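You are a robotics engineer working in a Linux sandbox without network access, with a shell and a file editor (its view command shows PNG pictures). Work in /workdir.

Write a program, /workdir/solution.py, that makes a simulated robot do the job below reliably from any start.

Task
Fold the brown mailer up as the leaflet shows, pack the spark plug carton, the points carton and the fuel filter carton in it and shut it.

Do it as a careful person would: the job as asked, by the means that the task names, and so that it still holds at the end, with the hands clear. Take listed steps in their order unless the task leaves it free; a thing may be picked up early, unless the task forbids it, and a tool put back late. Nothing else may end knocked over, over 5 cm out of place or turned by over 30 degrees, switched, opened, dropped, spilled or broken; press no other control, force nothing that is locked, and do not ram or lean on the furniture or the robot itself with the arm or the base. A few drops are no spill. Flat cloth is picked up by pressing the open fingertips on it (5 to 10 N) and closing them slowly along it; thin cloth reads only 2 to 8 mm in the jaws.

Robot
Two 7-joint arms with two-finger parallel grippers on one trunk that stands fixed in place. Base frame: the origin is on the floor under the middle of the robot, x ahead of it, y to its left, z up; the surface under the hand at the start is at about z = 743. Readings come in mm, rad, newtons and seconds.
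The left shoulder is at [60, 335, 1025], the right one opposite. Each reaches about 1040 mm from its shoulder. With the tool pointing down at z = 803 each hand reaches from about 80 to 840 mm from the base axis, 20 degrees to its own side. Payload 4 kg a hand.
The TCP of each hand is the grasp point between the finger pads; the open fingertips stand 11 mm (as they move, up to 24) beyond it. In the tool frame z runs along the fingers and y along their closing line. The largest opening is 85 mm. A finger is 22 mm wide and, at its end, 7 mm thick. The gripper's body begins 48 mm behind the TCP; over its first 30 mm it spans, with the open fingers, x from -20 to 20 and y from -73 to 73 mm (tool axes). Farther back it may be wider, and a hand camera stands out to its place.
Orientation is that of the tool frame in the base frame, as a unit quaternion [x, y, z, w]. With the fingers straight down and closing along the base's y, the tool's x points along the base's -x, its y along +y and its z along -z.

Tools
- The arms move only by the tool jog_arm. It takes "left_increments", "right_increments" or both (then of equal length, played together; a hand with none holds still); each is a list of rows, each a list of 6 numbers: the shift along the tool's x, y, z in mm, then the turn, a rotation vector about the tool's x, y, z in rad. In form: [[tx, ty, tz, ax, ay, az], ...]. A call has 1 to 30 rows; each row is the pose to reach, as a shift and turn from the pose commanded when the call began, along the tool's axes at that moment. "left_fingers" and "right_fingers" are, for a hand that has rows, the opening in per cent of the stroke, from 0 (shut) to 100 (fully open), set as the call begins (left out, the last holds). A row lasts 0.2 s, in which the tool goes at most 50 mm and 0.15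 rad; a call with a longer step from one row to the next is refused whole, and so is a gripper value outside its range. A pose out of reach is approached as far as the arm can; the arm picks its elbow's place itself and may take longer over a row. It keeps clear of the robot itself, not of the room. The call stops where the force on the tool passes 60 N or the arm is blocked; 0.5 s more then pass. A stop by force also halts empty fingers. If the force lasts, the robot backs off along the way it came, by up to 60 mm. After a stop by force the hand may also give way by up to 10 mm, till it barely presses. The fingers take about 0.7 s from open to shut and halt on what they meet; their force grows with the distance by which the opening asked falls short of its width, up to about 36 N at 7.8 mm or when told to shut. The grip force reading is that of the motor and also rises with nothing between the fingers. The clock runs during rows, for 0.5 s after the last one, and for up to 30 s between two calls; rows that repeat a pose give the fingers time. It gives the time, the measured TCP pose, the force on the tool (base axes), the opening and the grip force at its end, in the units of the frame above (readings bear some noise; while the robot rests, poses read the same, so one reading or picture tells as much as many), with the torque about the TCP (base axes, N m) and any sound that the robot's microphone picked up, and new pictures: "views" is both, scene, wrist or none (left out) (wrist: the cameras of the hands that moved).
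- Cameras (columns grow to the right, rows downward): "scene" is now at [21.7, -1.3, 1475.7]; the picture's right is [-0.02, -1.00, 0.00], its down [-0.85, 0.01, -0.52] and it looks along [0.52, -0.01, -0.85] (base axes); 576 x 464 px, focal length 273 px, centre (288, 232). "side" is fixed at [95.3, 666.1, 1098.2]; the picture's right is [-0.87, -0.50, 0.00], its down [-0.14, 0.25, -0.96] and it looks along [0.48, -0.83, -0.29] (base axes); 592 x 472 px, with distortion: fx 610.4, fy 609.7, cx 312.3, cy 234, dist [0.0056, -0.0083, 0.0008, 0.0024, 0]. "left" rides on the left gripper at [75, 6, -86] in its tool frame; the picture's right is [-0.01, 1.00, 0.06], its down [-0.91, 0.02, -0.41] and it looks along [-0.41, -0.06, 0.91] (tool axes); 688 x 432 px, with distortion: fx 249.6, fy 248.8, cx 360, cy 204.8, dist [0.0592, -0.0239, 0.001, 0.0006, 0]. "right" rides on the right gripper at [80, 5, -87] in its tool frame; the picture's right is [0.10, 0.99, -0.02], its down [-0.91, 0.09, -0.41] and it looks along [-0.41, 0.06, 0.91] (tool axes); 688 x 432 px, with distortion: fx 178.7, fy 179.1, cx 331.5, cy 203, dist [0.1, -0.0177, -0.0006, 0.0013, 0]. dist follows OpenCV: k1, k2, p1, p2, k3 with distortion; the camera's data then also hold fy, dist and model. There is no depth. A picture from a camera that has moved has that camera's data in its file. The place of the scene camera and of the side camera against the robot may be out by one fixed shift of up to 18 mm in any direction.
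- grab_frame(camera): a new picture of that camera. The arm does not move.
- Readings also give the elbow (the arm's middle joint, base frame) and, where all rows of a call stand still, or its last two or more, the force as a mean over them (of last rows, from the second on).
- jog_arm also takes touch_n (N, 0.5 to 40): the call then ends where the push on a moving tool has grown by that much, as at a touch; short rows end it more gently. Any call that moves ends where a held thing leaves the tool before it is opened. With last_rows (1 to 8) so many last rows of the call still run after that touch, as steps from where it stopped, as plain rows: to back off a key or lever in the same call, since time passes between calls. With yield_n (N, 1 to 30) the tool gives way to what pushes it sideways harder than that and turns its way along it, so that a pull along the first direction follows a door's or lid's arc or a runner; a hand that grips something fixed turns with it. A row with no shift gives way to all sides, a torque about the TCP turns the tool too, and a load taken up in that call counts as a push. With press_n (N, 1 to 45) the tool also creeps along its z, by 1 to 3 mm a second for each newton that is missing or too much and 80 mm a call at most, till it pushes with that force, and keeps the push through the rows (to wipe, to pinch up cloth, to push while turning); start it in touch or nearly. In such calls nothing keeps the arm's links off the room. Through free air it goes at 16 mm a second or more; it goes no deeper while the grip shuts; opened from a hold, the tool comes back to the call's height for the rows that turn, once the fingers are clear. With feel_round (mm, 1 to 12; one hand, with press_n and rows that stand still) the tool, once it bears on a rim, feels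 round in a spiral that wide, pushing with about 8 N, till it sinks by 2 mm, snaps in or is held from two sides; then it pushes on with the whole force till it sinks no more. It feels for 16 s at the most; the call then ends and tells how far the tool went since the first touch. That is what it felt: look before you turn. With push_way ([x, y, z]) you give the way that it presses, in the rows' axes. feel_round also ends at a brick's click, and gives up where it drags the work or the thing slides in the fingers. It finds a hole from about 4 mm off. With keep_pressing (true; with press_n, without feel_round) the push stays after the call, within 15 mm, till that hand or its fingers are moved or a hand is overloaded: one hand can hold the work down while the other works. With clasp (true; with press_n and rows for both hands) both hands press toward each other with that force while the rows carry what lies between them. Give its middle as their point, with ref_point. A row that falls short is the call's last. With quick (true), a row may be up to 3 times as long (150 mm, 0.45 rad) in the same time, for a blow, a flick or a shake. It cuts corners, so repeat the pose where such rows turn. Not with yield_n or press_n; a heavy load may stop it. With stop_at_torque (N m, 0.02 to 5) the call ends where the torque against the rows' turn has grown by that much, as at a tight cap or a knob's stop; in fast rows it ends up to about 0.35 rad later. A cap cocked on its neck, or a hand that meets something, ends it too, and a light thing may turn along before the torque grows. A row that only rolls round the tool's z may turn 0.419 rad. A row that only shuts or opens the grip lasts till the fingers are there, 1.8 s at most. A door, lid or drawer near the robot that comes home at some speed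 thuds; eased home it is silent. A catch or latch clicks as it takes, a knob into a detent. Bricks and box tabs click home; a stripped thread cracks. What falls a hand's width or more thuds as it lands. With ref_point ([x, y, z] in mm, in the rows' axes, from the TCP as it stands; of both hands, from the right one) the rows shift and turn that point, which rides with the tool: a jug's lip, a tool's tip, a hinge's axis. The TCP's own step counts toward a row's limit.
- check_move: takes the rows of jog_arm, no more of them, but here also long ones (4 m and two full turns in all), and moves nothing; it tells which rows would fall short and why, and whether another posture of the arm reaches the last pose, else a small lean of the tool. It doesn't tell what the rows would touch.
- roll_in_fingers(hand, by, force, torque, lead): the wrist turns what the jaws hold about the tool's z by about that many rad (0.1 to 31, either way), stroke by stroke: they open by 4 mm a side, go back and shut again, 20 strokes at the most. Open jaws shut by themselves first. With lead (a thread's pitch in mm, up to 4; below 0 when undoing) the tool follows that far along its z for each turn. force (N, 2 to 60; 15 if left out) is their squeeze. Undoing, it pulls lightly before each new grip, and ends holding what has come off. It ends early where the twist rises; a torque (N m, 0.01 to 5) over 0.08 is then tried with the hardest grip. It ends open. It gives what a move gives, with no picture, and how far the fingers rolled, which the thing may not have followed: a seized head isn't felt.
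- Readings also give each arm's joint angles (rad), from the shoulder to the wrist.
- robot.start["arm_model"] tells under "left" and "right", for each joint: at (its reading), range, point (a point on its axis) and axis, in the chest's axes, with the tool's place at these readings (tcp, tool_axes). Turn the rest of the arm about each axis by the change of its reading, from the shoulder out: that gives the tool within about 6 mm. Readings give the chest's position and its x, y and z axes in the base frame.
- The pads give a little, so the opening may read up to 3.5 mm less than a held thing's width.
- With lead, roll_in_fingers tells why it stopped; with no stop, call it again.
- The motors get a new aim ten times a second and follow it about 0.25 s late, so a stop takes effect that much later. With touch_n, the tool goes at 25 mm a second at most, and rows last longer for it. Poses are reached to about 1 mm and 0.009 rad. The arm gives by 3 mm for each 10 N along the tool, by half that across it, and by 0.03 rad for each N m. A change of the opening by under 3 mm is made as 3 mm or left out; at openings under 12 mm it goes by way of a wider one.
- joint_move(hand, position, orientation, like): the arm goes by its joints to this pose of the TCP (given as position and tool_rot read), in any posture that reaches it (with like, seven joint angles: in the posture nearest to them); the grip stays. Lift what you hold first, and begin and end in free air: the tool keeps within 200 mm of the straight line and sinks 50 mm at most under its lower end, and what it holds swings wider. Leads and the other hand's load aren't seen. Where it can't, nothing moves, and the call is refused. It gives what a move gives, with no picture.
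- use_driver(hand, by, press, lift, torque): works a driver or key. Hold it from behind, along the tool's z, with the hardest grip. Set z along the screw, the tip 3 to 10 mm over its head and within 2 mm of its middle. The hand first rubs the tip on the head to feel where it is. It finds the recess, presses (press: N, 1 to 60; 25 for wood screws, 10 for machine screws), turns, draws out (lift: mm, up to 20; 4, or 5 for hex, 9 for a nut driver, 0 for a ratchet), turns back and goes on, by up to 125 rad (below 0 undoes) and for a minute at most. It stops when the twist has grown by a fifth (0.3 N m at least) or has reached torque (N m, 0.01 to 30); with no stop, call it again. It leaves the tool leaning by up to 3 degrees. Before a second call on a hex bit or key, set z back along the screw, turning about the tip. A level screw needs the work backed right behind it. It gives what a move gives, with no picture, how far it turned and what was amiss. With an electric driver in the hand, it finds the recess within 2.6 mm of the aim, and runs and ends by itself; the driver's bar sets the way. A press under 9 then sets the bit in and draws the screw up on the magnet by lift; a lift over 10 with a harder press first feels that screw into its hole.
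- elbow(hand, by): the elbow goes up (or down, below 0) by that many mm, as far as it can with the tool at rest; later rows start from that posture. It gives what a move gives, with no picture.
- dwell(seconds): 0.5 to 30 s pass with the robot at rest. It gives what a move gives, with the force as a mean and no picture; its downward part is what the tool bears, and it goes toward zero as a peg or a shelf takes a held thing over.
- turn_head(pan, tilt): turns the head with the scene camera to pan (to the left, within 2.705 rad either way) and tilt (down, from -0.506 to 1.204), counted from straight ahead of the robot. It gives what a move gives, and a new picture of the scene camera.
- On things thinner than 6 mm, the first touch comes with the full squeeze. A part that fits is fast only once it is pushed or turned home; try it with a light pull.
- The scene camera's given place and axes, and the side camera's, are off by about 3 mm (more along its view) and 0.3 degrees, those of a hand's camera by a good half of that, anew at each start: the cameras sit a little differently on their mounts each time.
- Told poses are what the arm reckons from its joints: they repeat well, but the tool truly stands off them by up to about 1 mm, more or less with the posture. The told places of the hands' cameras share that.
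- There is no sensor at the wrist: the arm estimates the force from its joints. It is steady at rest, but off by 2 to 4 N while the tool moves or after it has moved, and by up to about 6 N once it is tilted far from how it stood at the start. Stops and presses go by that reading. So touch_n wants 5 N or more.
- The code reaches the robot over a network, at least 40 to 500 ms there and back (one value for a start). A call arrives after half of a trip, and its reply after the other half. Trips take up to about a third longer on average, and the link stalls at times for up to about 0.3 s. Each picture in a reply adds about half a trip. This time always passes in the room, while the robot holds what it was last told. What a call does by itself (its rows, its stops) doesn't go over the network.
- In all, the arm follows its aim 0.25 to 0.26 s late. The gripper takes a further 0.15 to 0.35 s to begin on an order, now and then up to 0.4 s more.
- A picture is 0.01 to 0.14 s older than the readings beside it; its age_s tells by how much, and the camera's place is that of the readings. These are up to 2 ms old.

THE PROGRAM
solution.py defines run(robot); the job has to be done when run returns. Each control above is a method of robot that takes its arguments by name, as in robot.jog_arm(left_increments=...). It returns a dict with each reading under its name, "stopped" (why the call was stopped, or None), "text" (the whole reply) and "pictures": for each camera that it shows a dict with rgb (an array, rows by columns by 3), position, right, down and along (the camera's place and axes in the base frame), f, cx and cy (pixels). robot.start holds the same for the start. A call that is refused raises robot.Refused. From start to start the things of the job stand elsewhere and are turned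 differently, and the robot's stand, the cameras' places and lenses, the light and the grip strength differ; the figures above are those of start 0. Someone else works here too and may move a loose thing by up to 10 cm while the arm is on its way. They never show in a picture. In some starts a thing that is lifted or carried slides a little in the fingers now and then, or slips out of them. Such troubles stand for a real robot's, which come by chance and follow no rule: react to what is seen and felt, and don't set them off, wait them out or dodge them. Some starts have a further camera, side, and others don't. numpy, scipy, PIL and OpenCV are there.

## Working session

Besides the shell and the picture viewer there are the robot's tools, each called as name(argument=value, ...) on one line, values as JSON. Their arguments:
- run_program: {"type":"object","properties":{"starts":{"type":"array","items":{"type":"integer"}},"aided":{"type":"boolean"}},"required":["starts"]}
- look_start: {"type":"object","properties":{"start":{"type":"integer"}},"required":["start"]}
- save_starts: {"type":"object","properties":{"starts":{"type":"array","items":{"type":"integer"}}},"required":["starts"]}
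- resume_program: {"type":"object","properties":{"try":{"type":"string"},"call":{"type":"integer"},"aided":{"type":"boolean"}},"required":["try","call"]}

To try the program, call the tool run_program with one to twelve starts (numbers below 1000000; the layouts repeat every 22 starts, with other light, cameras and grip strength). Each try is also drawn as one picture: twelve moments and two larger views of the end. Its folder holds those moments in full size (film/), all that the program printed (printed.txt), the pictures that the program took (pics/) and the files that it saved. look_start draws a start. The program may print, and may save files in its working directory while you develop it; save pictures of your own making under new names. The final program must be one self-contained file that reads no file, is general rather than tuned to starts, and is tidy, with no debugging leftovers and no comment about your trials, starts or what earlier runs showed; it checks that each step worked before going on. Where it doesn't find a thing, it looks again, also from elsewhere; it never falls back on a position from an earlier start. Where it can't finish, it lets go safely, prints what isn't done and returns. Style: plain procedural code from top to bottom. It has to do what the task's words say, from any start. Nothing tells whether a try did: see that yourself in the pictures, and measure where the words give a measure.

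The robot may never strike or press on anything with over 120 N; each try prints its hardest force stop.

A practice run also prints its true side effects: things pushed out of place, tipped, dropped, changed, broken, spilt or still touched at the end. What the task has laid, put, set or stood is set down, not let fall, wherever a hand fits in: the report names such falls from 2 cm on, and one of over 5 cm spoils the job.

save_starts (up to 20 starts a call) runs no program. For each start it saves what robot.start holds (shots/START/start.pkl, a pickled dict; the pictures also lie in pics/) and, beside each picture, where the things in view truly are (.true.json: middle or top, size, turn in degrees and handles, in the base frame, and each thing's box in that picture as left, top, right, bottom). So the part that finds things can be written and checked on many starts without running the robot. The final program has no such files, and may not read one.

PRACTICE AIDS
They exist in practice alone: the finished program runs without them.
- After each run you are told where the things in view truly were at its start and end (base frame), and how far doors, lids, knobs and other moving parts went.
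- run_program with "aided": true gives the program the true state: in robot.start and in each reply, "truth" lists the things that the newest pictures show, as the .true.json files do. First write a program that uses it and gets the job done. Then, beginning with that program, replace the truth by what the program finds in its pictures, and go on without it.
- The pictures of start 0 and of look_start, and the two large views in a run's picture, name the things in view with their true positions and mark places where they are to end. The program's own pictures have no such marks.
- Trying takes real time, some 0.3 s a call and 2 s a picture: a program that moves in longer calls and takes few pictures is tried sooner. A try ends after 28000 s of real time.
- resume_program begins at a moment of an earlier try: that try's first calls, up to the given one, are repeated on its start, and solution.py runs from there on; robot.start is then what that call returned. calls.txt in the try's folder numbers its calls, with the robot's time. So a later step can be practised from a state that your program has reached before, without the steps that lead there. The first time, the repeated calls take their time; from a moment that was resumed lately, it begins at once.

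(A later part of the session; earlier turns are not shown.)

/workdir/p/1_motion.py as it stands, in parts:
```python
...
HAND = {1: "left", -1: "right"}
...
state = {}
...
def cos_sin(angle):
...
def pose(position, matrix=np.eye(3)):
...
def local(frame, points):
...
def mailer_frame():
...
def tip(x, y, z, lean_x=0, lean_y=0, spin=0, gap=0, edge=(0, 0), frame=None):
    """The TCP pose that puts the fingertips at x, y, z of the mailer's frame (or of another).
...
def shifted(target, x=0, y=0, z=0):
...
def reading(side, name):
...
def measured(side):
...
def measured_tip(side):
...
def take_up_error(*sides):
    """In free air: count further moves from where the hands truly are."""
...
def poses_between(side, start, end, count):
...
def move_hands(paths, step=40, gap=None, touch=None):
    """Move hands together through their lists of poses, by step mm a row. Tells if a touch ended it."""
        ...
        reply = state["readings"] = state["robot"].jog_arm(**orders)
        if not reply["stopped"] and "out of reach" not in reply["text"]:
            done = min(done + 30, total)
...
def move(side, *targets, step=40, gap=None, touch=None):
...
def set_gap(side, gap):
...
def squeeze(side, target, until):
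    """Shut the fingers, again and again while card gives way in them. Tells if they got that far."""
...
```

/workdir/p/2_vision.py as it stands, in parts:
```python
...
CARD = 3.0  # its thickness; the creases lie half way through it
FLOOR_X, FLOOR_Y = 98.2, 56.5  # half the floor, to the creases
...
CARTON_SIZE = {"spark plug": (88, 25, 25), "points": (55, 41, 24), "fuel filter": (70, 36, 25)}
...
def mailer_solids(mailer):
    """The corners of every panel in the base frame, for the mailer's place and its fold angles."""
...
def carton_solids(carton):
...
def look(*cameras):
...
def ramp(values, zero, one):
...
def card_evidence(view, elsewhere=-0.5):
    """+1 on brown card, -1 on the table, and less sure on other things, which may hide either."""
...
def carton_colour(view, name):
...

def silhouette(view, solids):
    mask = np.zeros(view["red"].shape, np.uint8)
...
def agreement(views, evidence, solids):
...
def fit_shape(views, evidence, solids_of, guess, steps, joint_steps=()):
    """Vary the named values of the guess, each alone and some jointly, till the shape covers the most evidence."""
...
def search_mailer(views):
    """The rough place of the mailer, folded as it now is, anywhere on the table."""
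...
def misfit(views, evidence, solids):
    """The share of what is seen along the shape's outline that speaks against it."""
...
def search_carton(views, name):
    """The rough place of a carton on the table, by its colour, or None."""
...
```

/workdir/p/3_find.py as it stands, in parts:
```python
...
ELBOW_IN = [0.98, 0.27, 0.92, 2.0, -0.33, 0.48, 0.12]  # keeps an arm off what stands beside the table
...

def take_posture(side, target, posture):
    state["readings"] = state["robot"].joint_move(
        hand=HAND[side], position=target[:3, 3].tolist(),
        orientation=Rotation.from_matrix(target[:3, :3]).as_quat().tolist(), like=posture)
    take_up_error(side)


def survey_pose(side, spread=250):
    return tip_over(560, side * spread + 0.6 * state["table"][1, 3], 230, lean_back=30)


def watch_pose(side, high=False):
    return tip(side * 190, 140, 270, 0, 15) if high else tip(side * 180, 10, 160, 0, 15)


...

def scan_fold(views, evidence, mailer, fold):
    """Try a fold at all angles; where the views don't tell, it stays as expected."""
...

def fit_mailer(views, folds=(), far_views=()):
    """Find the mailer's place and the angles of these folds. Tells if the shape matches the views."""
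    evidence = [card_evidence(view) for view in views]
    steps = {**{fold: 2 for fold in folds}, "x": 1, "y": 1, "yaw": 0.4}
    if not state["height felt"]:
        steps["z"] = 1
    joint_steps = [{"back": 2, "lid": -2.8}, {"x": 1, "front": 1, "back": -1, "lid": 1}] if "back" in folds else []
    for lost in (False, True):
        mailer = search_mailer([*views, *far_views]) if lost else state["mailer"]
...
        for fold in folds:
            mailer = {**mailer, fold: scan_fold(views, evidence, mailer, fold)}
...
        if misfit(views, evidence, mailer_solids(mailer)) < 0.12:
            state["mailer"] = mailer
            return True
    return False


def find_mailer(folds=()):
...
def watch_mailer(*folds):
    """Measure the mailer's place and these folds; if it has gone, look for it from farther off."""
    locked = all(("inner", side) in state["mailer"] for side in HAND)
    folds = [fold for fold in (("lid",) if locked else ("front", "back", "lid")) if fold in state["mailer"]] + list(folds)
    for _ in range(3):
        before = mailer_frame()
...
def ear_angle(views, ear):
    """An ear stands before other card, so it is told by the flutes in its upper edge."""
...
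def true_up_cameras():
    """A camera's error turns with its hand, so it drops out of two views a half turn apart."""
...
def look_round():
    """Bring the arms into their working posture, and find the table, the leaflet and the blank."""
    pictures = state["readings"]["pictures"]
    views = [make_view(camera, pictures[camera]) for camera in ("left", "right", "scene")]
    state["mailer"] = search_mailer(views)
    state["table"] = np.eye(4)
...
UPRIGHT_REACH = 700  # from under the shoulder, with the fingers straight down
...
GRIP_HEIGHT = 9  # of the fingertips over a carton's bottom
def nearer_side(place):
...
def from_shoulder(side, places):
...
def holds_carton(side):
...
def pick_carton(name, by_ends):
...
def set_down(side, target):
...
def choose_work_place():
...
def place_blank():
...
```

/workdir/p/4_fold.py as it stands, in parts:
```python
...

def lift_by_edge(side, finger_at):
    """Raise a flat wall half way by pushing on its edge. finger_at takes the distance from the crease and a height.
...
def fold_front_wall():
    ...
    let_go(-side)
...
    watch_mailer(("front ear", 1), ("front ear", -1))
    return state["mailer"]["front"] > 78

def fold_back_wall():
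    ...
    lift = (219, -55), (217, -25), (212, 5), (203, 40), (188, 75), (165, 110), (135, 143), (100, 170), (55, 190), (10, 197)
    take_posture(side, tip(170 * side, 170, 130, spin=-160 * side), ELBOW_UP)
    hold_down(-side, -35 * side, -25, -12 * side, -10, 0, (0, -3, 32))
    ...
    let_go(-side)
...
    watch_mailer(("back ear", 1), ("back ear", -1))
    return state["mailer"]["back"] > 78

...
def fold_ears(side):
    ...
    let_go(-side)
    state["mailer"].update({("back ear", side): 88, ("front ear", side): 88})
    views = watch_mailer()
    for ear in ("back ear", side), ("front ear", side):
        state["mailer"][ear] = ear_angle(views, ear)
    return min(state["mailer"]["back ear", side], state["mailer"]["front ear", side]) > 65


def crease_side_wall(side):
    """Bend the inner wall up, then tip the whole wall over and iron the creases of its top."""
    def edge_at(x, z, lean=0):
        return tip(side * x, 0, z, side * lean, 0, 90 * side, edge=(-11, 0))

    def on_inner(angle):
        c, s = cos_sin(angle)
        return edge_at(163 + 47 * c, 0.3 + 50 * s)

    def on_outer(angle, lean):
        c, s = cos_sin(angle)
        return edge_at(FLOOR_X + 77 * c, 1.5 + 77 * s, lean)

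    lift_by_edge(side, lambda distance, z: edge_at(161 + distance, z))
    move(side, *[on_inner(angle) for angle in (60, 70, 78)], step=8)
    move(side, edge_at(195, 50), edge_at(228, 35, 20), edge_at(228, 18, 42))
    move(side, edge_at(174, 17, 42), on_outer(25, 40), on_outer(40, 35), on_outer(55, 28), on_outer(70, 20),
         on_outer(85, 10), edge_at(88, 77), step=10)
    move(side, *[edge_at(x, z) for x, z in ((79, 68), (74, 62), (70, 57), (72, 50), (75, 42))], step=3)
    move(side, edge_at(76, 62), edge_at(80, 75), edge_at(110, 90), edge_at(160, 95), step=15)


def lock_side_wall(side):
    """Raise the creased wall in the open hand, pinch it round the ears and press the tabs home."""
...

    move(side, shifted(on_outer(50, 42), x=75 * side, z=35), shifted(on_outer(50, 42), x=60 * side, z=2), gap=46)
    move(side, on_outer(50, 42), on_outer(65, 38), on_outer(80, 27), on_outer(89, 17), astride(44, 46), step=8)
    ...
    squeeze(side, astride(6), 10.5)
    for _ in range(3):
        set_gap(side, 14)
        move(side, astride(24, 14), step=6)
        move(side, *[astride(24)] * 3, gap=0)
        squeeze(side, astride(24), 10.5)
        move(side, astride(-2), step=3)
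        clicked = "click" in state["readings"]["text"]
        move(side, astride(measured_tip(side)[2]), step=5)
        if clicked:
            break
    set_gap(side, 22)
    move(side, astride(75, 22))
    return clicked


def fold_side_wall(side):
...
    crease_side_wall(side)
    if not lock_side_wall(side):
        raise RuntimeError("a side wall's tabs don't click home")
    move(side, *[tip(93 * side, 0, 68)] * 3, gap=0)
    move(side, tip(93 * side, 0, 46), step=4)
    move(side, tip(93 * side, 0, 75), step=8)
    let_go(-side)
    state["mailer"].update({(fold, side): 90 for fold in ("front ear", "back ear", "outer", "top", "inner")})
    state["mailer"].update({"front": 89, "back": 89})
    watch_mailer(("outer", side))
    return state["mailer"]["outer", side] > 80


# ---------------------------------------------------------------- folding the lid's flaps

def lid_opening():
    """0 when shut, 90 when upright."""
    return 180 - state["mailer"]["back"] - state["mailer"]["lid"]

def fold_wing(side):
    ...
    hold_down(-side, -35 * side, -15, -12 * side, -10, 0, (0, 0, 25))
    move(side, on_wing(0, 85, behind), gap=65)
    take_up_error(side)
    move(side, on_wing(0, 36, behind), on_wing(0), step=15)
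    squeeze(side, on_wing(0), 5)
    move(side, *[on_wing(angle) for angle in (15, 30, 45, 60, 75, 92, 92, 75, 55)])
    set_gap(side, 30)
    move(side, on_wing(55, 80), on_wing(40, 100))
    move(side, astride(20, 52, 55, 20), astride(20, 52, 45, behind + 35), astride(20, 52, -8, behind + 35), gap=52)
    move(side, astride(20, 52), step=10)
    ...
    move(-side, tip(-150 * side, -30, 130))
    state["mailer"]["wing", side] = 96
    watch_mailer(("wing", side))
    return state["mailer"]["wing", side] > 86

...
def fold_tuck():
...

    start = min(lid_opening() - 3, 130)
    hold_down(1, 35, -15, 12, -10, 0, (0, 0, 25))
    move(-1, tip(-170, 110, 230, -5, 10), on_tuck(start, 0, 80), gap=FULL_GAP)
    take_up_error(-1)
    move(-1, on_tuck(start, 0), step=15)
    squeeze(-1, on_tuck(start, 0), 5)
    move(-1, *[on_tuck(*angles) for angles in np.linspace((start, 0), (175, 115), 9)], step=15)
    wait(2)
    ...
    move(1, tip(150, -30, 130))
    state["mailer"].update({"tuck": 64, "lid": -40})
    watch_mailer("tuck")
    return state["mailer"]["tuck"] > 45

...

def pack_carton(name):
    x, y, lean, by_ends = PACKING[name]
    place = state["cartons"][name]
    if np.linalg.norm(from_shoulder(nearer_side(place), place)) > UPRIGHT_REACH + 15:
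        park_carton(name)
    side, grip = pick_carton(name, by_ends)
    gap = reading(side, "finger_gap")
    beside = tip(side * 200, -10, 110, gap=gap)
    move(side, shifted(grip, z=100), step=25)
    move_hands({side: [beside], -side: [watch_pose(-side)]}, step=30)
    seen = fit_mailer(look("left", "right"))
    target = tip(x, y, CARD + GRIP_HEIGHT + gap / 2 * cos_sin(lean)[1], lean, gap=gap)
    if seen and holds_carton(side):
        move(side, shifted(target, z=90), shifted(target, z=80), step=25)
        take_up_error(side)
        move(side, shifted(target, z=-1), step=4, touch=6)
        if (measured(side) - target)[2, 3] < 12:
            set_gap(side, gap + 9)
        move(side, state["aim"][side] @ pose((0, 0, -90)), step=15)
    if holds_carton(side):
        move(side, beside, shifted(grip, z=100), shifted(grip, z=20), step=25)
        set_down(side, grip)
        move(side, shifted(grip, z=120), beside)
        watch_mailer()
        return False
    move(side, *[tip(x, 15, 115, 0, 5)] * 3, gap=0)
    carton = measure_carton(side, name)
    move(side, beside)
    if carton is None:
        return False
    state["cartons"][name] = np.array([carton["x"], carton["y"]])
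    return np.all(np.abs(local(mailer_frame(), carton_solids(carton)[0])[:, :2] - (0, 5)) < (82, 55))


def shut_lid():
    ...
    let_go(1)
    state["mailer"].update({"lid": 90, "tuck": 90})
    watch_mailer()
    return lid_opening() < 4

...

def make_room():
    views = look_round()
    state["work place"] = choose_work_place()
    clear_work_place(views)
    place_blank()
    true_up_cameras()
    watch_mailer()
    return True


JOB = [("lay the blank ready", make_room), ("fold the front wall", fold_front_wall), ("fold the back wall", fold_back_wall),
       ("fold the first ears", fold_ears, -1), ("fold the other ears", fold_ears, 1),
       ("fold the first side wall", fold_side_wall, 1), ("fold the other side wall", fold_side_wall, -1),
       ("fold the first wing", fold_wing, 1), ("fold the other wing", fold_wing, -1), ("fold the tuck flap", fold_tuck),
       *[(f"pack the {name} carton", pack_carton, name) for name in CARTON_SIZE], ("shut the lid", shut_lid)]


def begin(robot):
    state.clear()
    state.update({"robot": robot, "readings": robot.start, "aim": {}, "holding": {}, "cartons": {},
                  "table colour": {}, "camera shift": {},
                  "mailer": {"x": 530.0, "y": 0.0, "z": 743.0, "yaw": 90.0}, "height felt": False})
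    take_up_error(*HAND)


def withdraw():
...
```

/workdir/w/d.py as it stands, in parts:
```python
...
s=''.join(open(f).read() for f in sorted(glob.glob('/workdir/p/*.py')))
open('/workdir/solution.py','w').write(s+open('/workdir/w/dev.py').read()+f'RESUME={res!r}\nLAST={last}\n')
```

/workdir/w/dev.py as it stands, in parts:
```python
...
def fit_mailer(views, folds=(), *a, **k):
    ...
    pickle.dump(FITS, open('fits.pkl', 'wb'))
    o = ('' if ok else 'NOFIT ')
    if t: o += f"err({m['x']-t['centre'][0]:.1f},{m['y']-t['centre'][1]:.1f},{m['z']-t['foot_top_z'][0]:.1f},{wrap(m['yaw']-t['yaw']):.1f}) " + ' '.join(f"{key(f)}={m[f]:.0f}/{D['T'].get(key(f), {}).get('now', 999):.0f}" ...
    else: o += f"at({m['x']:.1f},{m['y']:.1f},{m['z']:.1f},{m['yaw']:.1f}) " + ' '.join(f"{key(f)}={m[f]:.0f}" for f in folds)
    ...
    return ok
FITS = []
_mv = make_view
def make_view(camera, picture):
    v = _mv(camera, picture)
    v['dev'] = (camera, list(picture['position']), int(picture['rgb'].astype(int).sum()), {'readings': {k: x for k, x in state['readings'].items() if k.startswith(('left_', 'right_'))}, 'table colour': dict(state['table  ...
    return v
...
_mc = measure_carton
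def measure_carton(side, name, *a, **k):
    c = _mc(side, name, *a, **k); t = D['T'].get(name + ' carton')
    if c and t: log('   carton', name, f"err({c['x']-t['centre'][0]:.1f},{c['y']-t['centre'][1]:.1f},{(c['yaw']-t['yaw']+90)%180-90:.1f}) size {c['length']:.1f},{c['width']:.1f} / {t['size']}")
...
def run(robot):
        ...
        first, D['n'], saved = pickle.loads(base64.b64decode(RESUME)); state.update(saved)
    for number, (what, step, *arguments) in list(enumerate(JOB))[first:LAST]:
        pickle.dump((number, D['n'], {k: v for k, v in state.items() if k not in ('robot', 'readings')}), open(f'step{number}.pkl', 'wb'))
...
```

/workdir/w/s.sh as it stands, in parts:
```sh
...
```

```bash
cd /workdir && python - <<'E'
import sys; sys.path.insert(0,'/workdir/w')
from ed import *
sub('1','''        if not reply["stopped"] and "out''','''        state["clicks"] += reply["text"].count("click")
        if not reply["stopped"] and "out''')
fn('take_posture','''
def take_posture(side, target, posture):
    """Go there by the joints, in two stages so that the hand doesn't sag on the way."""
    half_way = poses_between(side, measured(side), target, 2)[1], (np.array(reading(side, "joint angles")) + posture) / 2
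    for place, joints in (half_way, (target, posture)):
        try:
            state["readings"] = state["robot"].joint_move(
                hand=HAND[side], position=place[:3, 3].tolist(),
                orientation=Rotation.from_matrix(place[:3, :3]).as_quat().tolist(), like=[float(q) for q in joints])
        except state["robot"].Refused:
            if place is target:
                raise
        take_up_error(side)
''')
fn('scan_fold','''
def scan_folds(views, evidence, mailer, folds):
    """Try these folds less far folded, all together; where the views don't tell, they stay as expected."""
    def shape(share):
        return {**mailer, **{fold: share * mailer[fold] for fold in folds}}

    return shape(max(np.linspace(0, 1, 11), key=lambda share: agreement(views, evidence, mailer_solids(shape(share)))
                     + 150 * share))
''')
fn('fit_mailer','''
def fit_mailer(views, folds=(), far_views=()):
    """Find the mailer's place and the angles of these and all loose folds. Tells if the shape matches the views."""
    locked = all(state["mailer"].get(("outer", side), 0) > 80 and ("outer", side) not in folds for side in HAND)
    loose = [fold for fold in (["lid"] if locked else ["front", "back", "lid"]) if fold in state["mailer"]]
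    steps = {**{fold: 2 for fold in [*loose, *folds]}, "x": 1, "y": 1, "yaw": 0.4}
    if not state["height felt"]:
        steps["z"] = 1
    joint_steps = [{"back": 2, "lid": -2.8}, {"x": 1, "front": 1, "back": -1, "lid": 1}] if "back" in loose else []
    evidence = [card_evidence(view) for view in views]
    for lost in (False, True):
        mailer = search_mailer([*views, *far_views]) if lost else state["mailer"]
        mailer = scan_folds(views, evidence, mailer, folds)
        mailer = fit_shape(views, evidence, mailer_solids, mailer, steps, joint_steps)
        if misfit(views, evidence, mailer_solids(mailer)) < 0.12:
            state["mailer"] = mailer
            return True
    return False
''')
sub('3','''    locked = all(("inner", side) in state["mailer"] for side in HAND)
    folds = [fold for fold in (("lid",) if locked else ("front", "back", "lid")) if fold in state["mailer"]] + list(folds)
''','')
fn('measure_carton','''
def measure_carton(views, name):
    """The place and size of a carton, or None if these views don't show it."""
    place = search_carton(views, name)
    if place is None:
        return None
    evidence = [carton_evidence(view, name) for view in views]
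    size = dict(zip(("length", "width", "height"), CARTON_SIZE[name]))
    guesses = [{"x": place[0], "y": place[1], "yaw": yaw, **size} for yaw in range(0, 180, 10)]
    guess = max(guesses, key=lambda trial: agreement(views, evidence, carton_solids(trial)))
    steps = {"x": 1, "y": 1, "yaw": 1.5}
    guess = fit_shape(views, evidence, carton_solids, guess, steps)
    return fit_shape(views, evidence, carton_solids, guess, {"length": 0.8, "width": 0.8, **steps})
''')
sub('3','measure_carton(side, name)\n        if carton is None','measure_carton(look(HAND[side]), name)\n        if carton is None')
sub('2','''def silhouette(view''','''def carton_evidence(view, name):
    """+1 on a carton's colour and its white label, -1 on card and table."""
    ground = np.abs(card_evidence(view, 0))
    label = ramp(np.hypot(view["red"] - 0.14, view["blue"] - 0.07), 0.3, 0.2) * (1 - ground) * view["lit"]
    carton = np.maximum(carton_colour(view, name), label * ramp(view["light"], -0.5, -0.2))
    return carton - ground * (1 - carton)


def silhouette(view''')
sub('3','''    pictures = state["readings"]["pictures"]
    views = [make_view(camera, pictures[camera]) for camera in ("left", "right", "scene")]
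''','''    views = look("left", "right", "scene")
''')
# ---- steps and checks
sub('4','''    state["mailer"].update({"front": 90, ("front ear", 1): -40, ("front ear", -1): -40})
    watch_mailer(("front ear", 1), ("front ear", -1))
    return state["mailer"]["front"] > 78''','''

def front_wall_stands():
    watch_folds({"front": 90, ("front ear", 1): -40, ("front ear", -1): -40})
    return state["mailer"]["front"] > 80''')
sub('4','''    state["mailer"].update({"back": 90, "lid": -38, ("back ear", 1): -40, ("back ear", -1): -40})
    watch_mailer(("back ear", 1), ("back ear", -1))
    return state["mailer"]["back"] > 78''','''

def back_wall_stands():
    watch_folds({"back": 90, "lid": -38, ("back ear", 1): -40, ("back ear", -1): -40})
    return state["mailer"]["back"] > 75''')
sub('4','''    state["mailer"].update({("back ear", side): 88, ("front ear", side): 88})
    views = watch_mailer()
    for ear in ("back ear", side), ("front ear", side):
        state["mailer"][ear] = ear_angle(views, ear)
    return min(state["mailer"]["back ear", side], state["mailer"]["front ear", side]) > 65''','''

def ears_are_in(side):
    ears = [("back ear", side), ("front ear", side)]
    state["mailer"].update({ear: 90 for ear in ears})
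    views = watch_mailer()
    return all(ear_angle(views, ear) > 60 for ear in ears)''')
sub('4','''def lift_by_edge''','''def watch_folds(expected):
    state["mailer"].update(expected)
    watch_mailer(*expected)


def lift_by_edge''')
fn('crease_side_wall','''
def crease_side_wall(side):
    """Bend the inner wall up, then tip the whole wall over and iron the creases of its top."""
    def edge_at(x, z, lean=0):
        return tip(side * x, 0, z, side * lean, 0, 90 * side, edge=(-11, 0))

    def on_inner(angle):
        c, s = cos_sin(angle)
        return edge_at(161 + 47 * c, 47 * s)

    def on_outer(angle, lean):
        c, s = cos_sin(angle)
        return edge_at(FLOOR_X + 77 * c, 1.5 + 77 * s, lean)

    if state["mailer"].get(("outer", side), 0) < 20:
        lift_by_edge(side, lambda distance, z: edge_at(161 + distance, z))
        move(side, *[on_inner(angle) for angle in range(60, 101, 10)], step=8)
    move(side, edge_at(200, 50), edge_at(228, 35, 20), edge_at(228, 18, 42))
    move(side, edge_at(174, 17, 42), on_outer(25, 40), on_outer(40, 35), on_outer(55, 28), on_outer(70, 20),
         on_outer(85, 10), edge_at(88, 77), step=10)
    move(side, *[edge_at(x, z) for x, z in ((79, 68), (74, 62), (70, 57), (72, 50), (75, 42))], step=3)
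    move(side, edge_at(76, 62), edge_at(80, 75), edge_at(110, 90), edge_at(160, 95), step=15)
''')
sub('4','''    move(side, shifted(on_outer(50, 42), x=75''','''    state["clicks"] = 0
    move(side, shifted(on_outer(50, 42), x=75''')
sub('4','''    for _ in range(3):
        set_gap(side, 14)''','''    for _ in range(3):
        if state["clicks"] >= 2:
            break
        set_gap(side, 14)''')
sub('4','''        clicked = "click" in state["readings"]["text"]
        move(side, astride(measured_tip(side)[2]), step=5)
        if clicked:
            break
''','''        move(side, astride(measured_tip(side)[2]), step=5)
''')
sub('4','''    return clicked
''','')
fn('fold_side_wall','''
def fold_side_wall(side):
    hold_down(-side, -22 * side, 0, -30 * side, 0, -90 * side, (-9 * side, 0, 40))
    crease_side_wall(side)
    lock_side_wall(side)
    if state["clicks"]:
        move(side, *[tip(93 * side, 0, 68)] * 3, gap=0)
        move(side, tip(93 * side, 0, 46), step=4)
        move(side, tip(93 * side, 0, 75), step=8)
    let_go(-side)


def side_wall_is_locked(side):
    wall = [(fold, side) for fold in ("outer", "top", "inner")]
    watch_folds(dict.fromkeys(wall, 90))
    if state["mailer"]["outer", side] < 80:
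        return False
    state["mailer"].update(dict.fromkeys(wall, 90))
    return True
''')
sub('4','''    move(side, on_wing(0, 85, behind), gap=65)
    take_up_error(side)
    move(side, on_wing(0, 36, behind), on_wing(0), step=15)
    squeeze(side, on_wing(0), 5)
    move(side, *[on_wing(angle) for angle in (15, 30, 45, 60, 75, 92, 92, 75, 55)])
    set_gap(side, 30)
    move(side, on_wing(55, 80), on_wing(40, 100))
''','''    if state["mailer"].get(("wing", side), 0) < 30:
        move(side, on_wing(0, 85, behind), gap=65)
        take_up_error(side)
        move(side, on_wing(0, 36, behind), on_wing(0), step=15)
        squeeze(side, on_wing(0), 5)
        move(side, *[on_wing(angle) for angle in (15, 30, 45, 60, 75, 92, 92, 75, 55)])
        set_gap(side, 30)
        move(side, on_wing(55, 80), on_wing(40, 100))
''')
sub('4','''    state["mailer"]["wing", side] = 96
    watch_mailer(("wing", side))
''','''

def wing_is_square(side):
    watch_folds({("wing", side): 97})
''')
sub('4','''    start = min(lid_opening() - 3, 130)
''','''    start = min(lid_opening() - 3, 130), state["mailer"].get("tuck", 0)
''')
sub('4','on_tuck(start, 0, 80)','on_tuck(*start, 80)')
sub('4','on_tuck(start, 0)','on_tuck(*start)',0)
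sub('4','np.linspace((start, 0), (175','np.linspace(start, (175')
sub('4','''    state["mailer"].update({"tuck": 64, "lid": -40})
    watch_mailer("tuck")
''','''

def tuck_is_bent():
    state["mailer"]["lid"] = -40
    watch_folds({"tuck": 64})
''')
sub('4','''    state["mailer"].update({"lid": 90, "tuck": 90})
    watch_mailer()
    return lid_opening() < 4''','''

def lid_is_shut():
    state["mailer"]["tuck"] = 90
    watch_folds({"lid": 91})
    return lid_opening() < 4''')
fn('pack_carton','''
def pack_carton(name):
    x, y, lean, by_ends = PACKING[name]
    place = state["cartons"][name]
    if np.linalg.norm(from_shoulder(nearer_side(place), place)) > UPRIGHT_REACH + 15:
        park_carton(name)
    side, grip = pick_carton(name, by_ends)
    gap = reading(side, "finger_gap")
    beside = tip(side * 200, -10, 110, gap=gap)
    move(side, shifted(grip, z=100), step=25)
    move_hands({side: [beside], -side: [watch_pose(-side)]}, step=30)
    if holds_carton(side) and fit_mailer(look("left", "right")):
        target = tip(x, y, CARD + GRIP_HEIGHT + gap / 2 * cos_sin(lean)[1], lean, gap=gap)
        move(side, shifted(target, z=90), shifted(target, z=80), step=25)
        take_up_error(side)
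        if holds_carton(side):
            move(side, shifted(target, z=-1), step=4, touch=6)
            if (measured(side) - target)[2, 3] < 12:
                set_gap(side, gap + 9)
        move(side, target @ pose((0, 0, -90)), beside, step=20)
    if holds_carton(side):
        move(side, shifted(grip, z=100), shifted(grip, z=20), step=25)
        set_down(side, grip)
        move(side, shifted(grip, z=120))


def carton_is_packed(name):
    carton = measure_carton(watch_mailer()[:2], name)
    if carton is None:
        return False
    state["cartons"][name] = np.array([carton["x"], carton["y"]])
    return np.all(np.abs(local(mailer_frame(), [carton["x"], carton["y"], 0])[:2]) < (80, 45))
''')
fn('make_room','''
def make_room():
    views = look_round()
    state["work place"] = choose_work_place()
    clear_work_place(views)
    place_blank()
    true_up_cameras()


def blank_is_ready():
    if not state["camera shift"]:
        return False
    watch_mailer()
    return np.linalg.norm(mailer_frame()[:2, 3] - state["work place"]) < 20
''')
s=open('p/4_fold.py').read(); a=s.index('JOB = ['); b=s.index('def begin')
open('p/4_fold.py','w').write(s[:a]+'''# What to do, the step that does it, the check that it has worked, and what both are given.
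JOB = [("lay the blank ready", make_room, blank_is_ready),
       ("fold the front wall", fold_front_wall, front_wall_stands),
       ("fold the back wall", fold_back_wall, back_wall_stands),
       *[(f"fold the {HAND[side]} ears", fold_ears, ears_are_in, side) for side in (-1, 1)],
       *[(f"fold the {HAND[side]} side wall", fold_side_wall, side_wall_is_locked, side) for side in HAND],
       *[(f"fold the {HAND[side]} wing", fold_wing, wing_is_square, side) for side in HAND],
       ("fold the tuck flap", fold_tuck, tuck_is_bent),
       *[(f"pack the {name} carton", pack_carton, carton_is_packed, name) for name in CARTON_SIZE],
       ("shut the lid", shut_lid, lid_is_shut)]


'''+s[b:])
fn('begin','''
def begin(robot):
    state.clear()
    state.update({"robot": robot, "readings": robot.start, "clicks": 0, "height felt": False,
                  "mailer": {"x": 530.0, "y": 0.0, "z": 743.0, "yaw": 90.0}})
    state.update({name: {} for name in ("aim", "holding", "cartons", "table colour", "camera shift")})
    take_up_error(*HAND)
''')
fn('attempt','''
def attempt(what, step, check, *arguments):
    """Repeat a step till its check says that it has worked."""
    troubles = (RuntimeError, state["robot"].Refused)
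    try:
        for _ in range(4):
            try:
                step(*arguments)
            except troubles as trouble:
                print(f"Broke off trying to {what}: {trouble}")
                withdraw()
                for side in HAND:
                    take_posture(side, survey_pose(side), ELBOW_IN)
            if check(*arguments):
                return True
            print(f"Did not manage to {what}.")
    except troubles as trouble:
        print(f"Can't go on: {trouble}")
        withdraw()
    return False
''')
D='/workdir/w/dev.py'
sub(D,'for number, (what, step, *arguments) in','for number, (what, step, *arguments) in ')
sub(D,'''def measure_carton(side, name, *a, **k):
    c = _mc(side, name, *a, **k);''','''def measure_carton(views, name, *a, **k):
    FITS.append((D['n'], dict(state['mailer']), name, dict(state['mailer']), {n: dict(v) for n, v in D['T'].items()}, [v['dev'] for v in views]))
    c = _mc(views, name, *a, **k);''')
sub(D,"    o = ('' if ok else 'NOFIT ')\n","    o = ('' if ok else 'NOFIT ') + f\"m{D['mis']:.2f} \"; folds = [f for f in ('front', 'back', 'lid') if f in m and f not in folds] + list(folds)\n")
sub(D,"FITS = []\n","FITS = []\n_mis = misfit\ndef misfit(*a): D['mis'] = _mis(*a); return D['mis']\n")
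sub(D,"'camera shift': dict(state['camera shift'])}","'camera shift': dict(state['camera shift']), **{k: state[k] for k in ('table', 'half width') if k in state}}")
E
sed -i 's/|^13@|/|m0.(0[7-9]|1)|^13@|/' w/s.sh; python w/d.py && python -c "import solution"
```

```text
(no output)
```

run_program(starts=[1,2,3,5], aided=true)

```text
start 1: the program ran to its end; ended at 1039 s after 449 calls; force stops 0; side effects: none; picture: runs/058_start1/film.png
truly, at the start (base frame, mm): brown mailer middle [513.0, -11.0, 744.0], turned -116.0 degrees; spark plug carton middle [590.0, 294.0, 754.0], turned -105.0 degrees; brown mailer inside top [517.0, -13.0, 745.0], turned -116.0 degrees; points carton middle [427.0, -378.0, 754.0], turned -80.0 degrees; fuel filter carton middle [542.0, -361.0, 754.0], turned -149.0 degrees; brown mailer right inner wall middle [430.0, -184.0, 744.0], turned to 0.0 degrees (shut 90.0, open 0.0); brown mailer right wall top middle [443.0, -155.0, 744.0], turned to 0.0 degrees (shut 90.0, open 0.0); brown mailer right back ear middle [537.0, -155.0, 744.0], turned to 0.0 degrees (shut 90.0, open 0.0); brown mailer right lid wing middle [619.0, -183.0, 744.0], turned to 0.0 degrees (shut 90.0, open 0.0); brown mailer left front ear middle [489.0, 134.0, 744.0], turned to -0.0 degrees (shut 90.0, open 0.0); brown mailer right outer wall middle [458.0, -126.0, 744.0], turned to -0.0 degrees (shut 90.0, open 0.0); brown mailer front wall middle [436.0, 26.0, 744.0], turned to 0.0 degrees (shut 90.0, open 0.0); brown mailer left outer wall middle [569.0, 104.0, 744.0], turned to -0.0 degrees (shut 90.0, open 0.0); brown mailer left wall top middle [583.0, 133.0, 744.0], turned to 0.0 degrees (shut 90.0, open 0.0); brown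 mailer left inner wall middle [596.0, 162.0, 744.0], turned to 0.0 degrees (shut 90.0, open 0.0); brown mailer right front ear middle [385.0, -82.0, 744.0], turned to -0.0 degrees (shut 90.0, open 0.0)
truly, at the end (base frame, mm): brown mailer middle [531.0, 24.0, 744.0], turned 92.0 degrees; spark plug carton middle [624.0, 393.0, 754.0], turned -104.0 degrees; brown mailer inside top [527.0, 24.0, 745.0], turned 92.0 degrees; points carton middle [427.0, -378.0, 754.0], turned -80.0 degrees; fuel filter carton middle [540.0, -420.0, 754.0], turned -149.0 degrees; brown mailer left lid wing middle [444.0, -88.0, 845.0], turned to 1.0 degrees (shut 90.0, open 0.0); brown mailer right lid wing middle [435.0, 129.0, 845.0], turned to 0.0 degrees (shut 90.0, open 0.0); brown mailer left inner wall middle [536.0, -83.0, 806.0], turned to 73.6 degrees (shut 90.0, open 0.0); brown mailer left wall top middle [537.0, -110.0, 793.0], turned to 34.9 degrees (shut 90.0, open 0.0); brown mailer right wall top middle [528.0, 119.0, 802.0], turned to 92.6 degrees (shut 90.0, open 0.0); brown mailer left outer wall middle [536.0, -92.0, 767.0], turned to 52.1 degrees (shut 90.0, open 0.0); brown mailer right outer wall middle [528.0, 123.0, 773.0], turned to 89.5 degrees (shut 90.0, open 0.0); brown mailer left back ear middle [503.0, -72.0, 772.0], turned to 89.3 degrees (shut 90.0, open 0.0); brown mailer right back ear middle [496.0, 118.0, 772.0], turned to 89.5 degrees (shut 90.0, open 0.0); brown mailer right inner wall middle [528.0, 115.0, 773.0], turned to 86.7 degrees (shut 90.0, open 0.0); brown mailer left front ear middle [567.0, -70.0, 772.0], turned to 89.3 degrees (shut 90.0, open 0.0)
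truly, parts that move: brown mailer right inner wall turns from 90 (shut) to 0 (open) degrees: 0 at the start, 0 to 108.2 on the way, 86.7 at the end; brown mailer right wall top turns from 90 (shut) to 0 (open) degrees: 0 at the start, 0 to 93.9 on the way, 92.6 at the end; brown mailer right back ear turns from 90 (shut) to 0 (open) degrees: 0 at the start, -77.3 to 162.2 on the way, 89.5 at the end; brown mailer right lid wing turns from 90 (shut) to 0 (open) degrees: 0 at the start, 0 to 0.1 on the way, 0 at the end; brown mailer left front ear turns from 90 (shut) to 0 (open) degrees: -0 at the start, -77.4 to 163.2 on the way, 89.3 at the end; brown mailer right outer wall turns from 90 (shut) to 0 (open) degrees: -0 at the start, -0.1 to 90.4 on the way, 89.5 at the end; brown mailer front wall turns from 90 (shut) to 0 (open) degrees: 0 at the start, 0 to 160.7 on the way, 89.9 at the end; brown mailer left outer wall turns from 90 (shut) to 0 (open) degrees: -0 at the start, -0 to 90.6 on the way, 52.1 at the end

start 2: the program ran to its end; ended at 813 s after 428 calls; force stops 0; side effects: none; picture: runs/058_start2/film.png
truly, at the start (base frame, mm): brown mailer middle [489.0, -146.0, 737.0], turned -98.0 degrees; spark plug carton middle [721.0, 194.0, 748.0], turned 50.0 degrees; brown mailer inside top [493.0, -146.0, 739.0], turned -98.0 degrees; points carton middle [717.0, -330.0, 749.0], turned -16.0 degrees; fuel filter carton middle [616.0, -355.0, 748.0], turned 39.0 degrees; brown mailer left inner wall middle [514.0, 44.0, 737.0], turned to 0.0 degrees (shut 90.0, open 0.0); brown mailer left wall top middle [510.0, 13.0, 737.0], turned to 0.0 degrees (shut 90.0, open 0.0); brown mailer left front ear middle [421.0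, -16.0, 737.0], turned to -0.0 degrees (shut 90.0, open 0.0); brown mailer left outer wall middle [506.0, -19.0, 737.0], turned to -0.0 degrees (shut 90.0, open 0.0); brown mailer left back ear middle [588.0, -38.0, 737.0], turned to 0.0 degrees (shut 90.0, open 0.0); brown mailer right inner wall middle [463.0, -336.0, 737.0], turned to 0.0 degrees (shut 90.0, open 0.0); brown mailer right wall top middle [467.0, -304.0, 737.0], turned to 0.0 degrees (shut 90.0, open 0.0); brown mailer front wall middle [404.0, -134.0, 737.0], turned to 0.0 degrees (shut 90.0, open 0.0); brown mailer right outer wall middle [472.0, -272.0, 737.0], turned to -0.0 degrees (shut 90.0, open 0.0); brown mailer right back ear middle [556.0, -276.0, 737.0], turned to 0.0 degrees (shut 90.0, open 0.0); brown mailer right front ear middle [389.0, -253.0, 737.0], turned to -0.0 degrees (shut 90.0, open 0.0)
truly, at the end (base frame, mm): brown mailer middle [534.0, -10.0, 737.0], turned 90.0 degrees; spark plug carton middle [740.0, 211.0, 748.0], turned 50.0 degrees; brown mailer inside top [530.0, -10.0, 739.0], turned 90.0 degrees; points carton middle [730.0, -349.0, 749.0], turned -16.0 degrees; fuel filter carton middle [621.0, -424.0, 748.0], turned 39.0 degrees; brown mailer right lid wing middle [439.0, 98.0, 838.0], turned to 0.9 degrees (shut 90.0, open 0.0); brown mailer left lid wing middle [437.0, -118.0, 837.0], turned to 0.1 degrees (shut 90.0, open 0.0); brown mailer right inner wall middle [535.0, 97.0, 800.0], turned to 73.5 degrees (shut 90.0, open 0.0); brown mailer right wall top middle [535.0, 124.0, 787.0], turned to 34.3 degrees (shut 90.0, open 0.0); brown mailer right outer wall middle [535.0, 106.0, 760.0], turned to 51.9 degrees (shut 90.0, open 0.0); brown mailer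 right back ear middle [502.0, 85.0, 766.0], turned to 89.2 degrees (shut 90.0, open 0.0); brown mailer left back ear middle [500.0, -104.0, 766.0], turned to 92.3 degrees (shut 90.0, open 0.0); brown mailer right front ear middle [567.0, 84.0, 766.0], turned to 89.3 degrees (shut 90.0, open 0.0); brown mailer left front ear middle [566.0, -105.0, 766.0], turned to 90.6 degrees (shut 90.0, open 0.0); brown mailer left inner wall middle [533.0, -202.0, 738.0], turned to 0.1 degrees (shut 90.0, open 0.0); brown mailer left wall top middle [533.0, -170.0, 738.0], turned to -0.1 degrees (shut 90.0, open 0.0)
truly, parts that move: brown mailer left inner wall turns from 90 (shut) to 0 (open) degrees: 0 at the start, 0 to 0.1 on the way, 0.1 at the end; brown mailer left wall top turns from 90 (shut) to 0 (open) degrees: 0 at the start, -0.1 to 0 on the way, -0.1 at the end; brown mailer left front ear turns from 90 (shut) to 0 (open) degrees: -0 at the start, -78.7 to 161.9 on the way, 90.6 at the end; brown mailer left outer wall turns from 90 (shut) to 0 (open) degrees: -0 at the start, -0 to 0.1 on the way, 0 at the end; brown mailer left back ear turns from 90 (shut) to 0 (open) degrees: 0 at the start, -77.8 to 162.1 on the way, 92.3 at the end; brown mailer right inner wall turns from 90 (shut) to 0 (open) degrees: 0 at the start, 0 to 123.9 on the way, 73.5 at the end; brown mailer right wall top turns from 90 (shut) to 0 (open) degrees: 0 at the start, 0 to 60.7 on the way, 34.3 at the end; brown mailer front wall turns from 90 (shut) to 0 (open) degrees: 0 at the start, 0 to 161.1 on the way, 88.2 at the end

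start 3: the program ran to its end; ended at 770 s after 403 calls; force stops 0; side effects: none; picture: runs/058_start3/film.png
truly, at the start (base frame, mm): brown mailer middle [504.0, -95.0, 736.0], turned -61.0 degrees; spark plug carton middle [685.0, -265.0, 748.0], turned -114.0 degrees; brown mailer inside top [507.0, -93.0, 738.0], turned -61.0 degrees; points carton middle [758.0, 365.0, 747.0], turned 172.0 degrees; fuel filter carton middle [452.0, -339.0, 748.0], turned 142.0 degrees; brown mailer left back ear middle [520.0, 51.0, 736.0], turned to 0.0 degrees (shut 90.0, open 0.0); brown mailer left lid wing middle [602.0, 81.0, 736.0], turned to 0.0 degrees (shut 90.0, open 0.0); brown mailer left inner wall middle [412.0, 73.0, 736.0], turned to 0.0 degrees (shut 90.0, open 0.0); brown mailer left wall top middle [427.0, 46.0, 736.0], turned to 0.0 degrees (shut 90.0, open 0.0); brown mailer left outer wall middle [443.0, 17.0, 736.0], turned to -0.0 degrees (shut 90.0, open 0.0); brown mailer right front ear middle [487.0, -240.0, 736.0], turned to -0.0 degrees (shut 90.0, open 0.0); brown mailer right wall top middle [580.0, -235.0, 736.0], turned to 0.0 degrees (shut 90.0, open 0.0); brown mailer right outer wall middle [565.0, -207.0, 736.0], turned to -0.0 degrees (shut 90.0, open 0.0); brown mailer right inner wall middle [595.0, -263.0, 736.0], turned to 0.0 degrees (shut 90.0, open 0.0); brown mailer lid middle [653.0, -14.0, 736.0], turned to -0.0 degrees (shut 90.0, open 0.0); brown mailer front wall middle [429.0, -136.0, 736.0], turned to 0.0 degrees (shut 90.0, open 0.0)
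truly, at the end (base frame, mm): brown mailer middle [533.0, 33.0, 736.0], turned 90.0 degrees; spark plug carton middle [740.0, -267.0, 748.0], turned -114.0 degrees; brown mailer inside top [529.0, 33.0, 738.0], turned 90.0 degrees; points carton middle [758.0, 365.0, 747.0], turned 172.0 degrees; fuel filter carton middle [445.0, -391.0, 748.0], turned 142.0 degrees; brown mailer right lid wing middle [437.0, 142.0, 836.0], turned to 0.1 degrees (shut 90.0, open 0.0); brown mailer left lid wing middle [435.0, -75.0, 836.0], turned to 1.1 degrees (shut 90.0, open 0.0); brown mailer right inner wall middle [534.0, 140.0, 799.0], turned to 73.7 degrees (shut 90.0, open 0.0); brown mailer right wall top middle [534.0, 167.0, 786.0], turned to 34.4 degrees (shut 90.0, open 0.0); brown mailer right outer wall middle [534.0, 149.0, 759.0], turned to 51.9 degrees (shut 90.0, open 0.0); brown mailer right back ear middle [501.0, 128.0, 765.0], turned to 89.2 degrees (shut 90.0, open 0.0); brown mailer left back ear middle [499.0, -62.0, 765.0], turned to 90.0 degrees (shut 90.0, open 0.0); brown mailer right front ear middle [567.0, 128.0, 765.0], turned to 89.2 degrees (shut 90.0, open 0.0); brown mailer left inner wall middle [532.0, -159.0, 737.0], turned to 0.0 degrees (shut 90.0, open 0.0); brown mailer left front ear middle [565.0, -62.0, 765.0], turned to 91.4 degrees (shut 90.0, open 0.0); brown mailer left wall top middle [532.0, -127.0, 736.0], turned to 0.1 degrees (shut 90.0, open 0.0)
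truly, parts that move: brown mailer left back ear turns from 90 (shut) to 0 (open) degrees: 0 at the start, -78.5 to 160.8 on the way, 90 at the end; brown mailer left lid wing turns from 90 (shut) to 0 (open) degrees: 0 at the start, 0 to 1.2 on the way, 1.1 at the end; brown mailer left inner wall turns from 90 (shut) to 0 (open) degrees: 0 at the start, 0 to 0 on the way, 0 at the end; brown mailer left wall top turns from 90 (shut) to 0 (open) degrees: 0 at the start, 0 to 0.2 on the way, 0.1 at the end; brown mailer left outer wall turns from 90 (shut) to 0 (open) degrees: -0 at the start, -0 to 0.4 on the way, 0.1 at the end; brown mailer right front ear turns from 90 (shut) to 0 (open) degrees: -0 at the start, -76.7 to 161.5 on the way, 89.2 at the end; brown mailer right wall top turns from 90 (shut) to 0 (open) degrees: 0 at the start, 0 to 60.7 on the way, 34.4 at the end; brown mailer right outer wall turns from 90 (shut) to 0 (open) degrees: -0 at the start, -0.1 to 90.5 on the way, 51.9 at the end

start 5: the program ran to its end; ended at 754 s after 380 calls; force stops 0; side effects: none; picture: runs/058_start5/film.png
truly, at the start (base frame, mm): brown mailer middle [497.0, 75.0, 737.0], turned 42.0 degrees; spark plug carton middle [424.0, -370.0, 749.0], turned -4.0 degrees; brown mailer inside top [494.0, 78.0, 739.0], turned 42.0 degrees; points carton middle [539.0, 318.0, 747.0], turned 98.0 degrees; fuel filter carton middle [625.0, -146.0, 748.0], turned -80.0 degrees; brown mailer right lid wing middle [465.0, 275.0, 737.0], turned to 0.0 degrees (shut 90.0, open 0.0); brown mailer right back ear middle [531.0, 218.0, 737.0], turned to 0.0 degrees (shut 90.0, open 0.0); brown mailer left front ear middle [463.0, -67.0, 737.0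], turned to -0.0 degrees (shut 90.0, open 0.0); brown mailer lid middle [384.0, 202.0, 737.0], turned to -0.0 degrees (shut 90.0, open 0.0); brown mailer back wall middle [440.0, 139.0, 737.0], turned to -0.0 degrees (shut 90.0, open 0.0); brown mailer right outer wall middle [592.0, 160.0, 737.0], turned to -0.0 degrees (shut 90.0, open 0.0); brown mailer right wall top middle [616.0, 181.0, 737.0], turned to 0.0 degrees (shut 90.0, open 0.0); brown mailer tuck flap middle [331.0, 262.0, 737.0], turned to -0.0 degrees (shut 90.0, open 0.0); brown mailer front wall middle [553.0, 11.0, 737.0], turned to 0.0 degrees (shut 90.0, open 0.0); brown mailer right inner wall middle [640.0, 202.0, 737.0], turned to 0.0 degrees (shut 90.0, open 0.0); brown mailer left outer wall middle [401.0, -9.0, 737.0], turned to -0.0 degrees (shut 90.0, open 0.0)
truly, at the end (base frame, mm): brown mailer middle [527.0, 13.0, 737.0], turned 89.0 degrees; spark plug carton middle [424.0, -370.0, 749.0], turned -4.0 degrees; brown mailer inside top [523.0, 13.0, 739.0], turned 89.0 degrees; points carton middle [620.0, 375.0, 747.0], turned 98.0 degrees; fuel filter carton middle [735.0, -276.0, 748.0], turned -81.0 degrees; brown mailer right lid wing middle [433.0, 123.0, 837.0], turned to 0.0 degrees (shut 90.0, open 0.0); brown mailer left lid wing middle [429.0, -93.0, 837.0], turned to 1.3 degrees (shut 90.0, open 0.0); brown mailer right inner wall middle [529.0, 121.0, 800.0], turned to 73.4 degrees (shut 90.0, open 0.0); brown mailer right wall top middle [530.0, 148.0, 787.0], turned to 34.8 degrees (shut 90.0, open 0.0); brown mailer right outer wall middle [529.0, 130.0, 760.0], turned to 51.9 degrees (shut 90.0, open 0.0); brown mailer right back ear middle [496.0, 109.0, 766.0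], turned to 89.2 degrees (shut 90.0, open 0.0); brown mailer left back ear middle [493.0, -80.0, 766.0], turned to 92.4 degrees (shut 90.0, open 0.0); brown mailer left front ear middle [559.0, -81.0, 766.0], turned to 91.5 degrees (shut 90.0, open 0.0); brown mailer right front ear middle [562.0, 108.0, 766.0], turned to 89.2 degrees (shut 90.0, open 0.0); brown mailer left inner wall middle [524.0, -178.0, 738.0], turned to 0.0 degrees (shut 90.0, open 0.0); brown mailer left wall top middle [525.0, -146.0, 737.0], turned to 0.2 degrees (shut 90.0, open 0.0)
truly, parts that move: brown mailer right lid wing turns from 90 (shut) to 0 (open) degrees: 0 at the start, 0 to 0 on the way, 0 at the end; brown mailer right back ear turns from 90 (shut) to 0 (open) degrees: 0 at the start, -78.7 to 161.2 on the way, 89.2 at the end; brown mailer left front ear turns from 90 (shut) to 0 (open) degrees: -0 at the start, -78 to 163.3 on the way, 91.5 at the end; brown mailer lid turns from 90 (shut) to 0 (open) degrees: -0 at the start, -78 to 13.9 on the way, -38.7 at the end; brown mailer back wall turns from 90 (shut) to 0 (open) degrees: -0 at the start, -0 to 161 on the way, 87.1 at the end; brown mailer right outer wall turns from 90 (shut) to 0 (open) degrees: -0 at the start, -0 to 90.5 on the way, 51.9 at the end; brown mailer right wall top turns from 90 (shut) to 0 (open) degrees: 0 at the start, 0 to 61.2 on the way, 34.8 at the end; brown mailer tuck flap turns from 90 (shut) to 0 (open) degrees: -0 at the start, -0 to 4.6 on the way, 1.1 at the end
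```

```bash
cd /workdir && sh w/s.sh 4
```

```text
== 058_start1
1@110 front wall lEL375 rEL390 rJ1:-0.00 m0.03 err(0.0,-1.5,0.6,-0.4) front=93/93 Rfe=-41/-42 Lfe=-42/-42 
   ! 303 m0.06 err(-1.5,-0.5,0.6,-0.2) front=88/89 back=88/89 lid=-39/-39 Louter=50/52 Ltop=39/34 Linner=70/74 Did not manage to fold the right side wall.
   ! 348 m0.06 err(-1.0,0.0,0.6,-0.2) front=89/89 back=89/89 lid=-38/-39 Louter=51/52 Ltop=25/35 Linner=83/74 Did not manage to fold the right side wall.
   ! 396 m0.06 err(0.5,-0.5,0.6,-0.0) front=90/90 back=88/89 lid=-38/-39 Louter=51/52 Ltop=41/35 Linner=67/74 Did not manage to fold the right side wall.
   ! 441 m0.06 err(0.5,-0.5,0.6,0.2) front=90/90 back=90/90 lid=-39/-39 Louter=51/52 Ltop=39/35 Linner=70/74 Did not manage to fold the right side wall.
6@249 right side wall lEL384 m0.06 err(0.5,-0.5,0.6,0.2) front=90/90 back=90/90 lid=-39/-39 Louter=51/52 Ltop=39/35 Linner=70/74 FAILED gave up
end Rwing=0 Louter=52 Ltop=35 Linner=74 lid=-39 tuck=1 Lwing=1 s366,-106,10 p-398,118,10 f-444,7,10
== 058_start2
   ! 286 m0.04 err(-0.5,1.0,-0.4,0.0) front=87/87 back=84/84 lid=-37/-38 Router=51/52 Rtop=55/34 Rinner=50/73 Did not manage to fold the left side wall.
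   ! 331 m0.04 err(0.0,1.0,-0.4,0.0) front=87/87 back=86/86 lid=-38/-38 Router=52/52 Rtop=42/34 Rinner=64/73 Did not manage to fold the left side wall.
   ! 376 m0.04 err(-0.5,0.5,-0.4,-0.2) front=88/88 back=87/87 lid=-39/-39 Router=51/52 Rtop=37/34 Rinner=70/73 Did not manage to fold the left side wall.
   ! 420 m0.03 err(-0.5,0.0,-0.4,-0.2) front=88/88 back=86/87 lid=-37/-39 Router=51/52 Rtop=48/34 Rinner=58/74 Did not manage to fold the left side wall.
5@233 left side wall m0.03 err(-0.5,0.0,-0.4,-0.2) front=88/88 back=86/87 lid=-37/-39 Router=51/52 Rtop=48/34 Rinner=58/74 FAILED gave up
end Linner=0 Ltop=-0 Louter=0 Rinner=74 Rtop=34 Router=52 Rwing=1 lid=-39 tuck=1 Lwing=0 s221,-206,11 p-339,-196,12 f-414,-87,11
== 058_start3
   ! 261 m0.04 err(-1.5,-0.5,-0.5,-0.2) front=86/86 back=84/84 lid=-39/-39 Router=52/52 Rtop=30/34 Rinner=77/73 Did not manage to fold the left side wall.
   ! 306 m0.04 err(-1.0,-0.5,-0.5,-0.4) front=87/86 back=86/86 lid=-39/-39 Router=54/52 Rtop=3/34 Rinner=103/74 Did not manage to fold the left side wall.
   ! 350 m0.04 err(-1.5,0.5,-0.5,-0.4) front=87/87 back=87/87 lid=-40/-40 Router=52/52 Rtop=49/34 Rinner=57/74 Did not manage to fold the left side wall.
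   ! 395 m0.04 err(-1.0,-1.0,-0.5,-0.4) front=87/87 back=87/87 lid=-39/-40 Router=54/52 Rtop=5/34 Rinner=102/74 Did not manage to fold the left side wall.
5@207 left side wall lEL375 m0.04 err(-1.0,-1.0,-0.5,-0.4) front=87/87 back=87/87 lid=-39/-40 Router=54/52 Rtop=5/34 Rinner=102/74 FAILED gave up
end Lwing=1 Linner=0 Ltop=0 Louter=0 Rtop=34 Router=52 Rinner=74 lid=-40 tuck=1 Rwing=0 s-300,-207,12 p332,-225,11 f-424,88,12
== 058_start5
   ! 237 m0.01 err(0.0,0.0,-0.4,0.2) front=86/86 back=84/84 lid=-39/-39 Router=51/52 Rtop=52/34 Rinner=53/72 Did not manage to fold the left side wall.
   ! 282 m0.01 err(-0.5,0.0,-0.4,0.4) front=87/87 back=86/86 lid=-38/-39 Router=51/52 Rtop=47/35 Rinner=60/73 Did not manage to fold the left side wall.
   ! 327 m0.01 err(0.5,-0.5,-0.4,0.2) front=88/87 back=87/87 lid=-39/-39 Router=51/52 Rtop=37/35 Rinner=70/73 Did not manage to fold the left side wall.
   ! 372 m0.01 err(0.5,0.5,-0.4,0.2) front=88/88 back=88/87 lid=-39/-39 Router=51/52 Rtop=47/35 Rinner=60/73 Did not manage to fold the left side wall.
5@184 left side wall lEL373 m0.01 err(0.5,0.5,-0.4,0.2) front=88/88 back=88/87 lid=-39/-39 Router=51/52 Rtop=47/35 Rinner=60/73 FAILED gave up
end Rwing=0 lid=-39 Router=52 Rtop=35 tuck=1 Rinner=73 Louter=0 Ltop=0 Lwing=1 Linner=0 s-385,96,12 p364,-87,10 f-285,-213,11
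```

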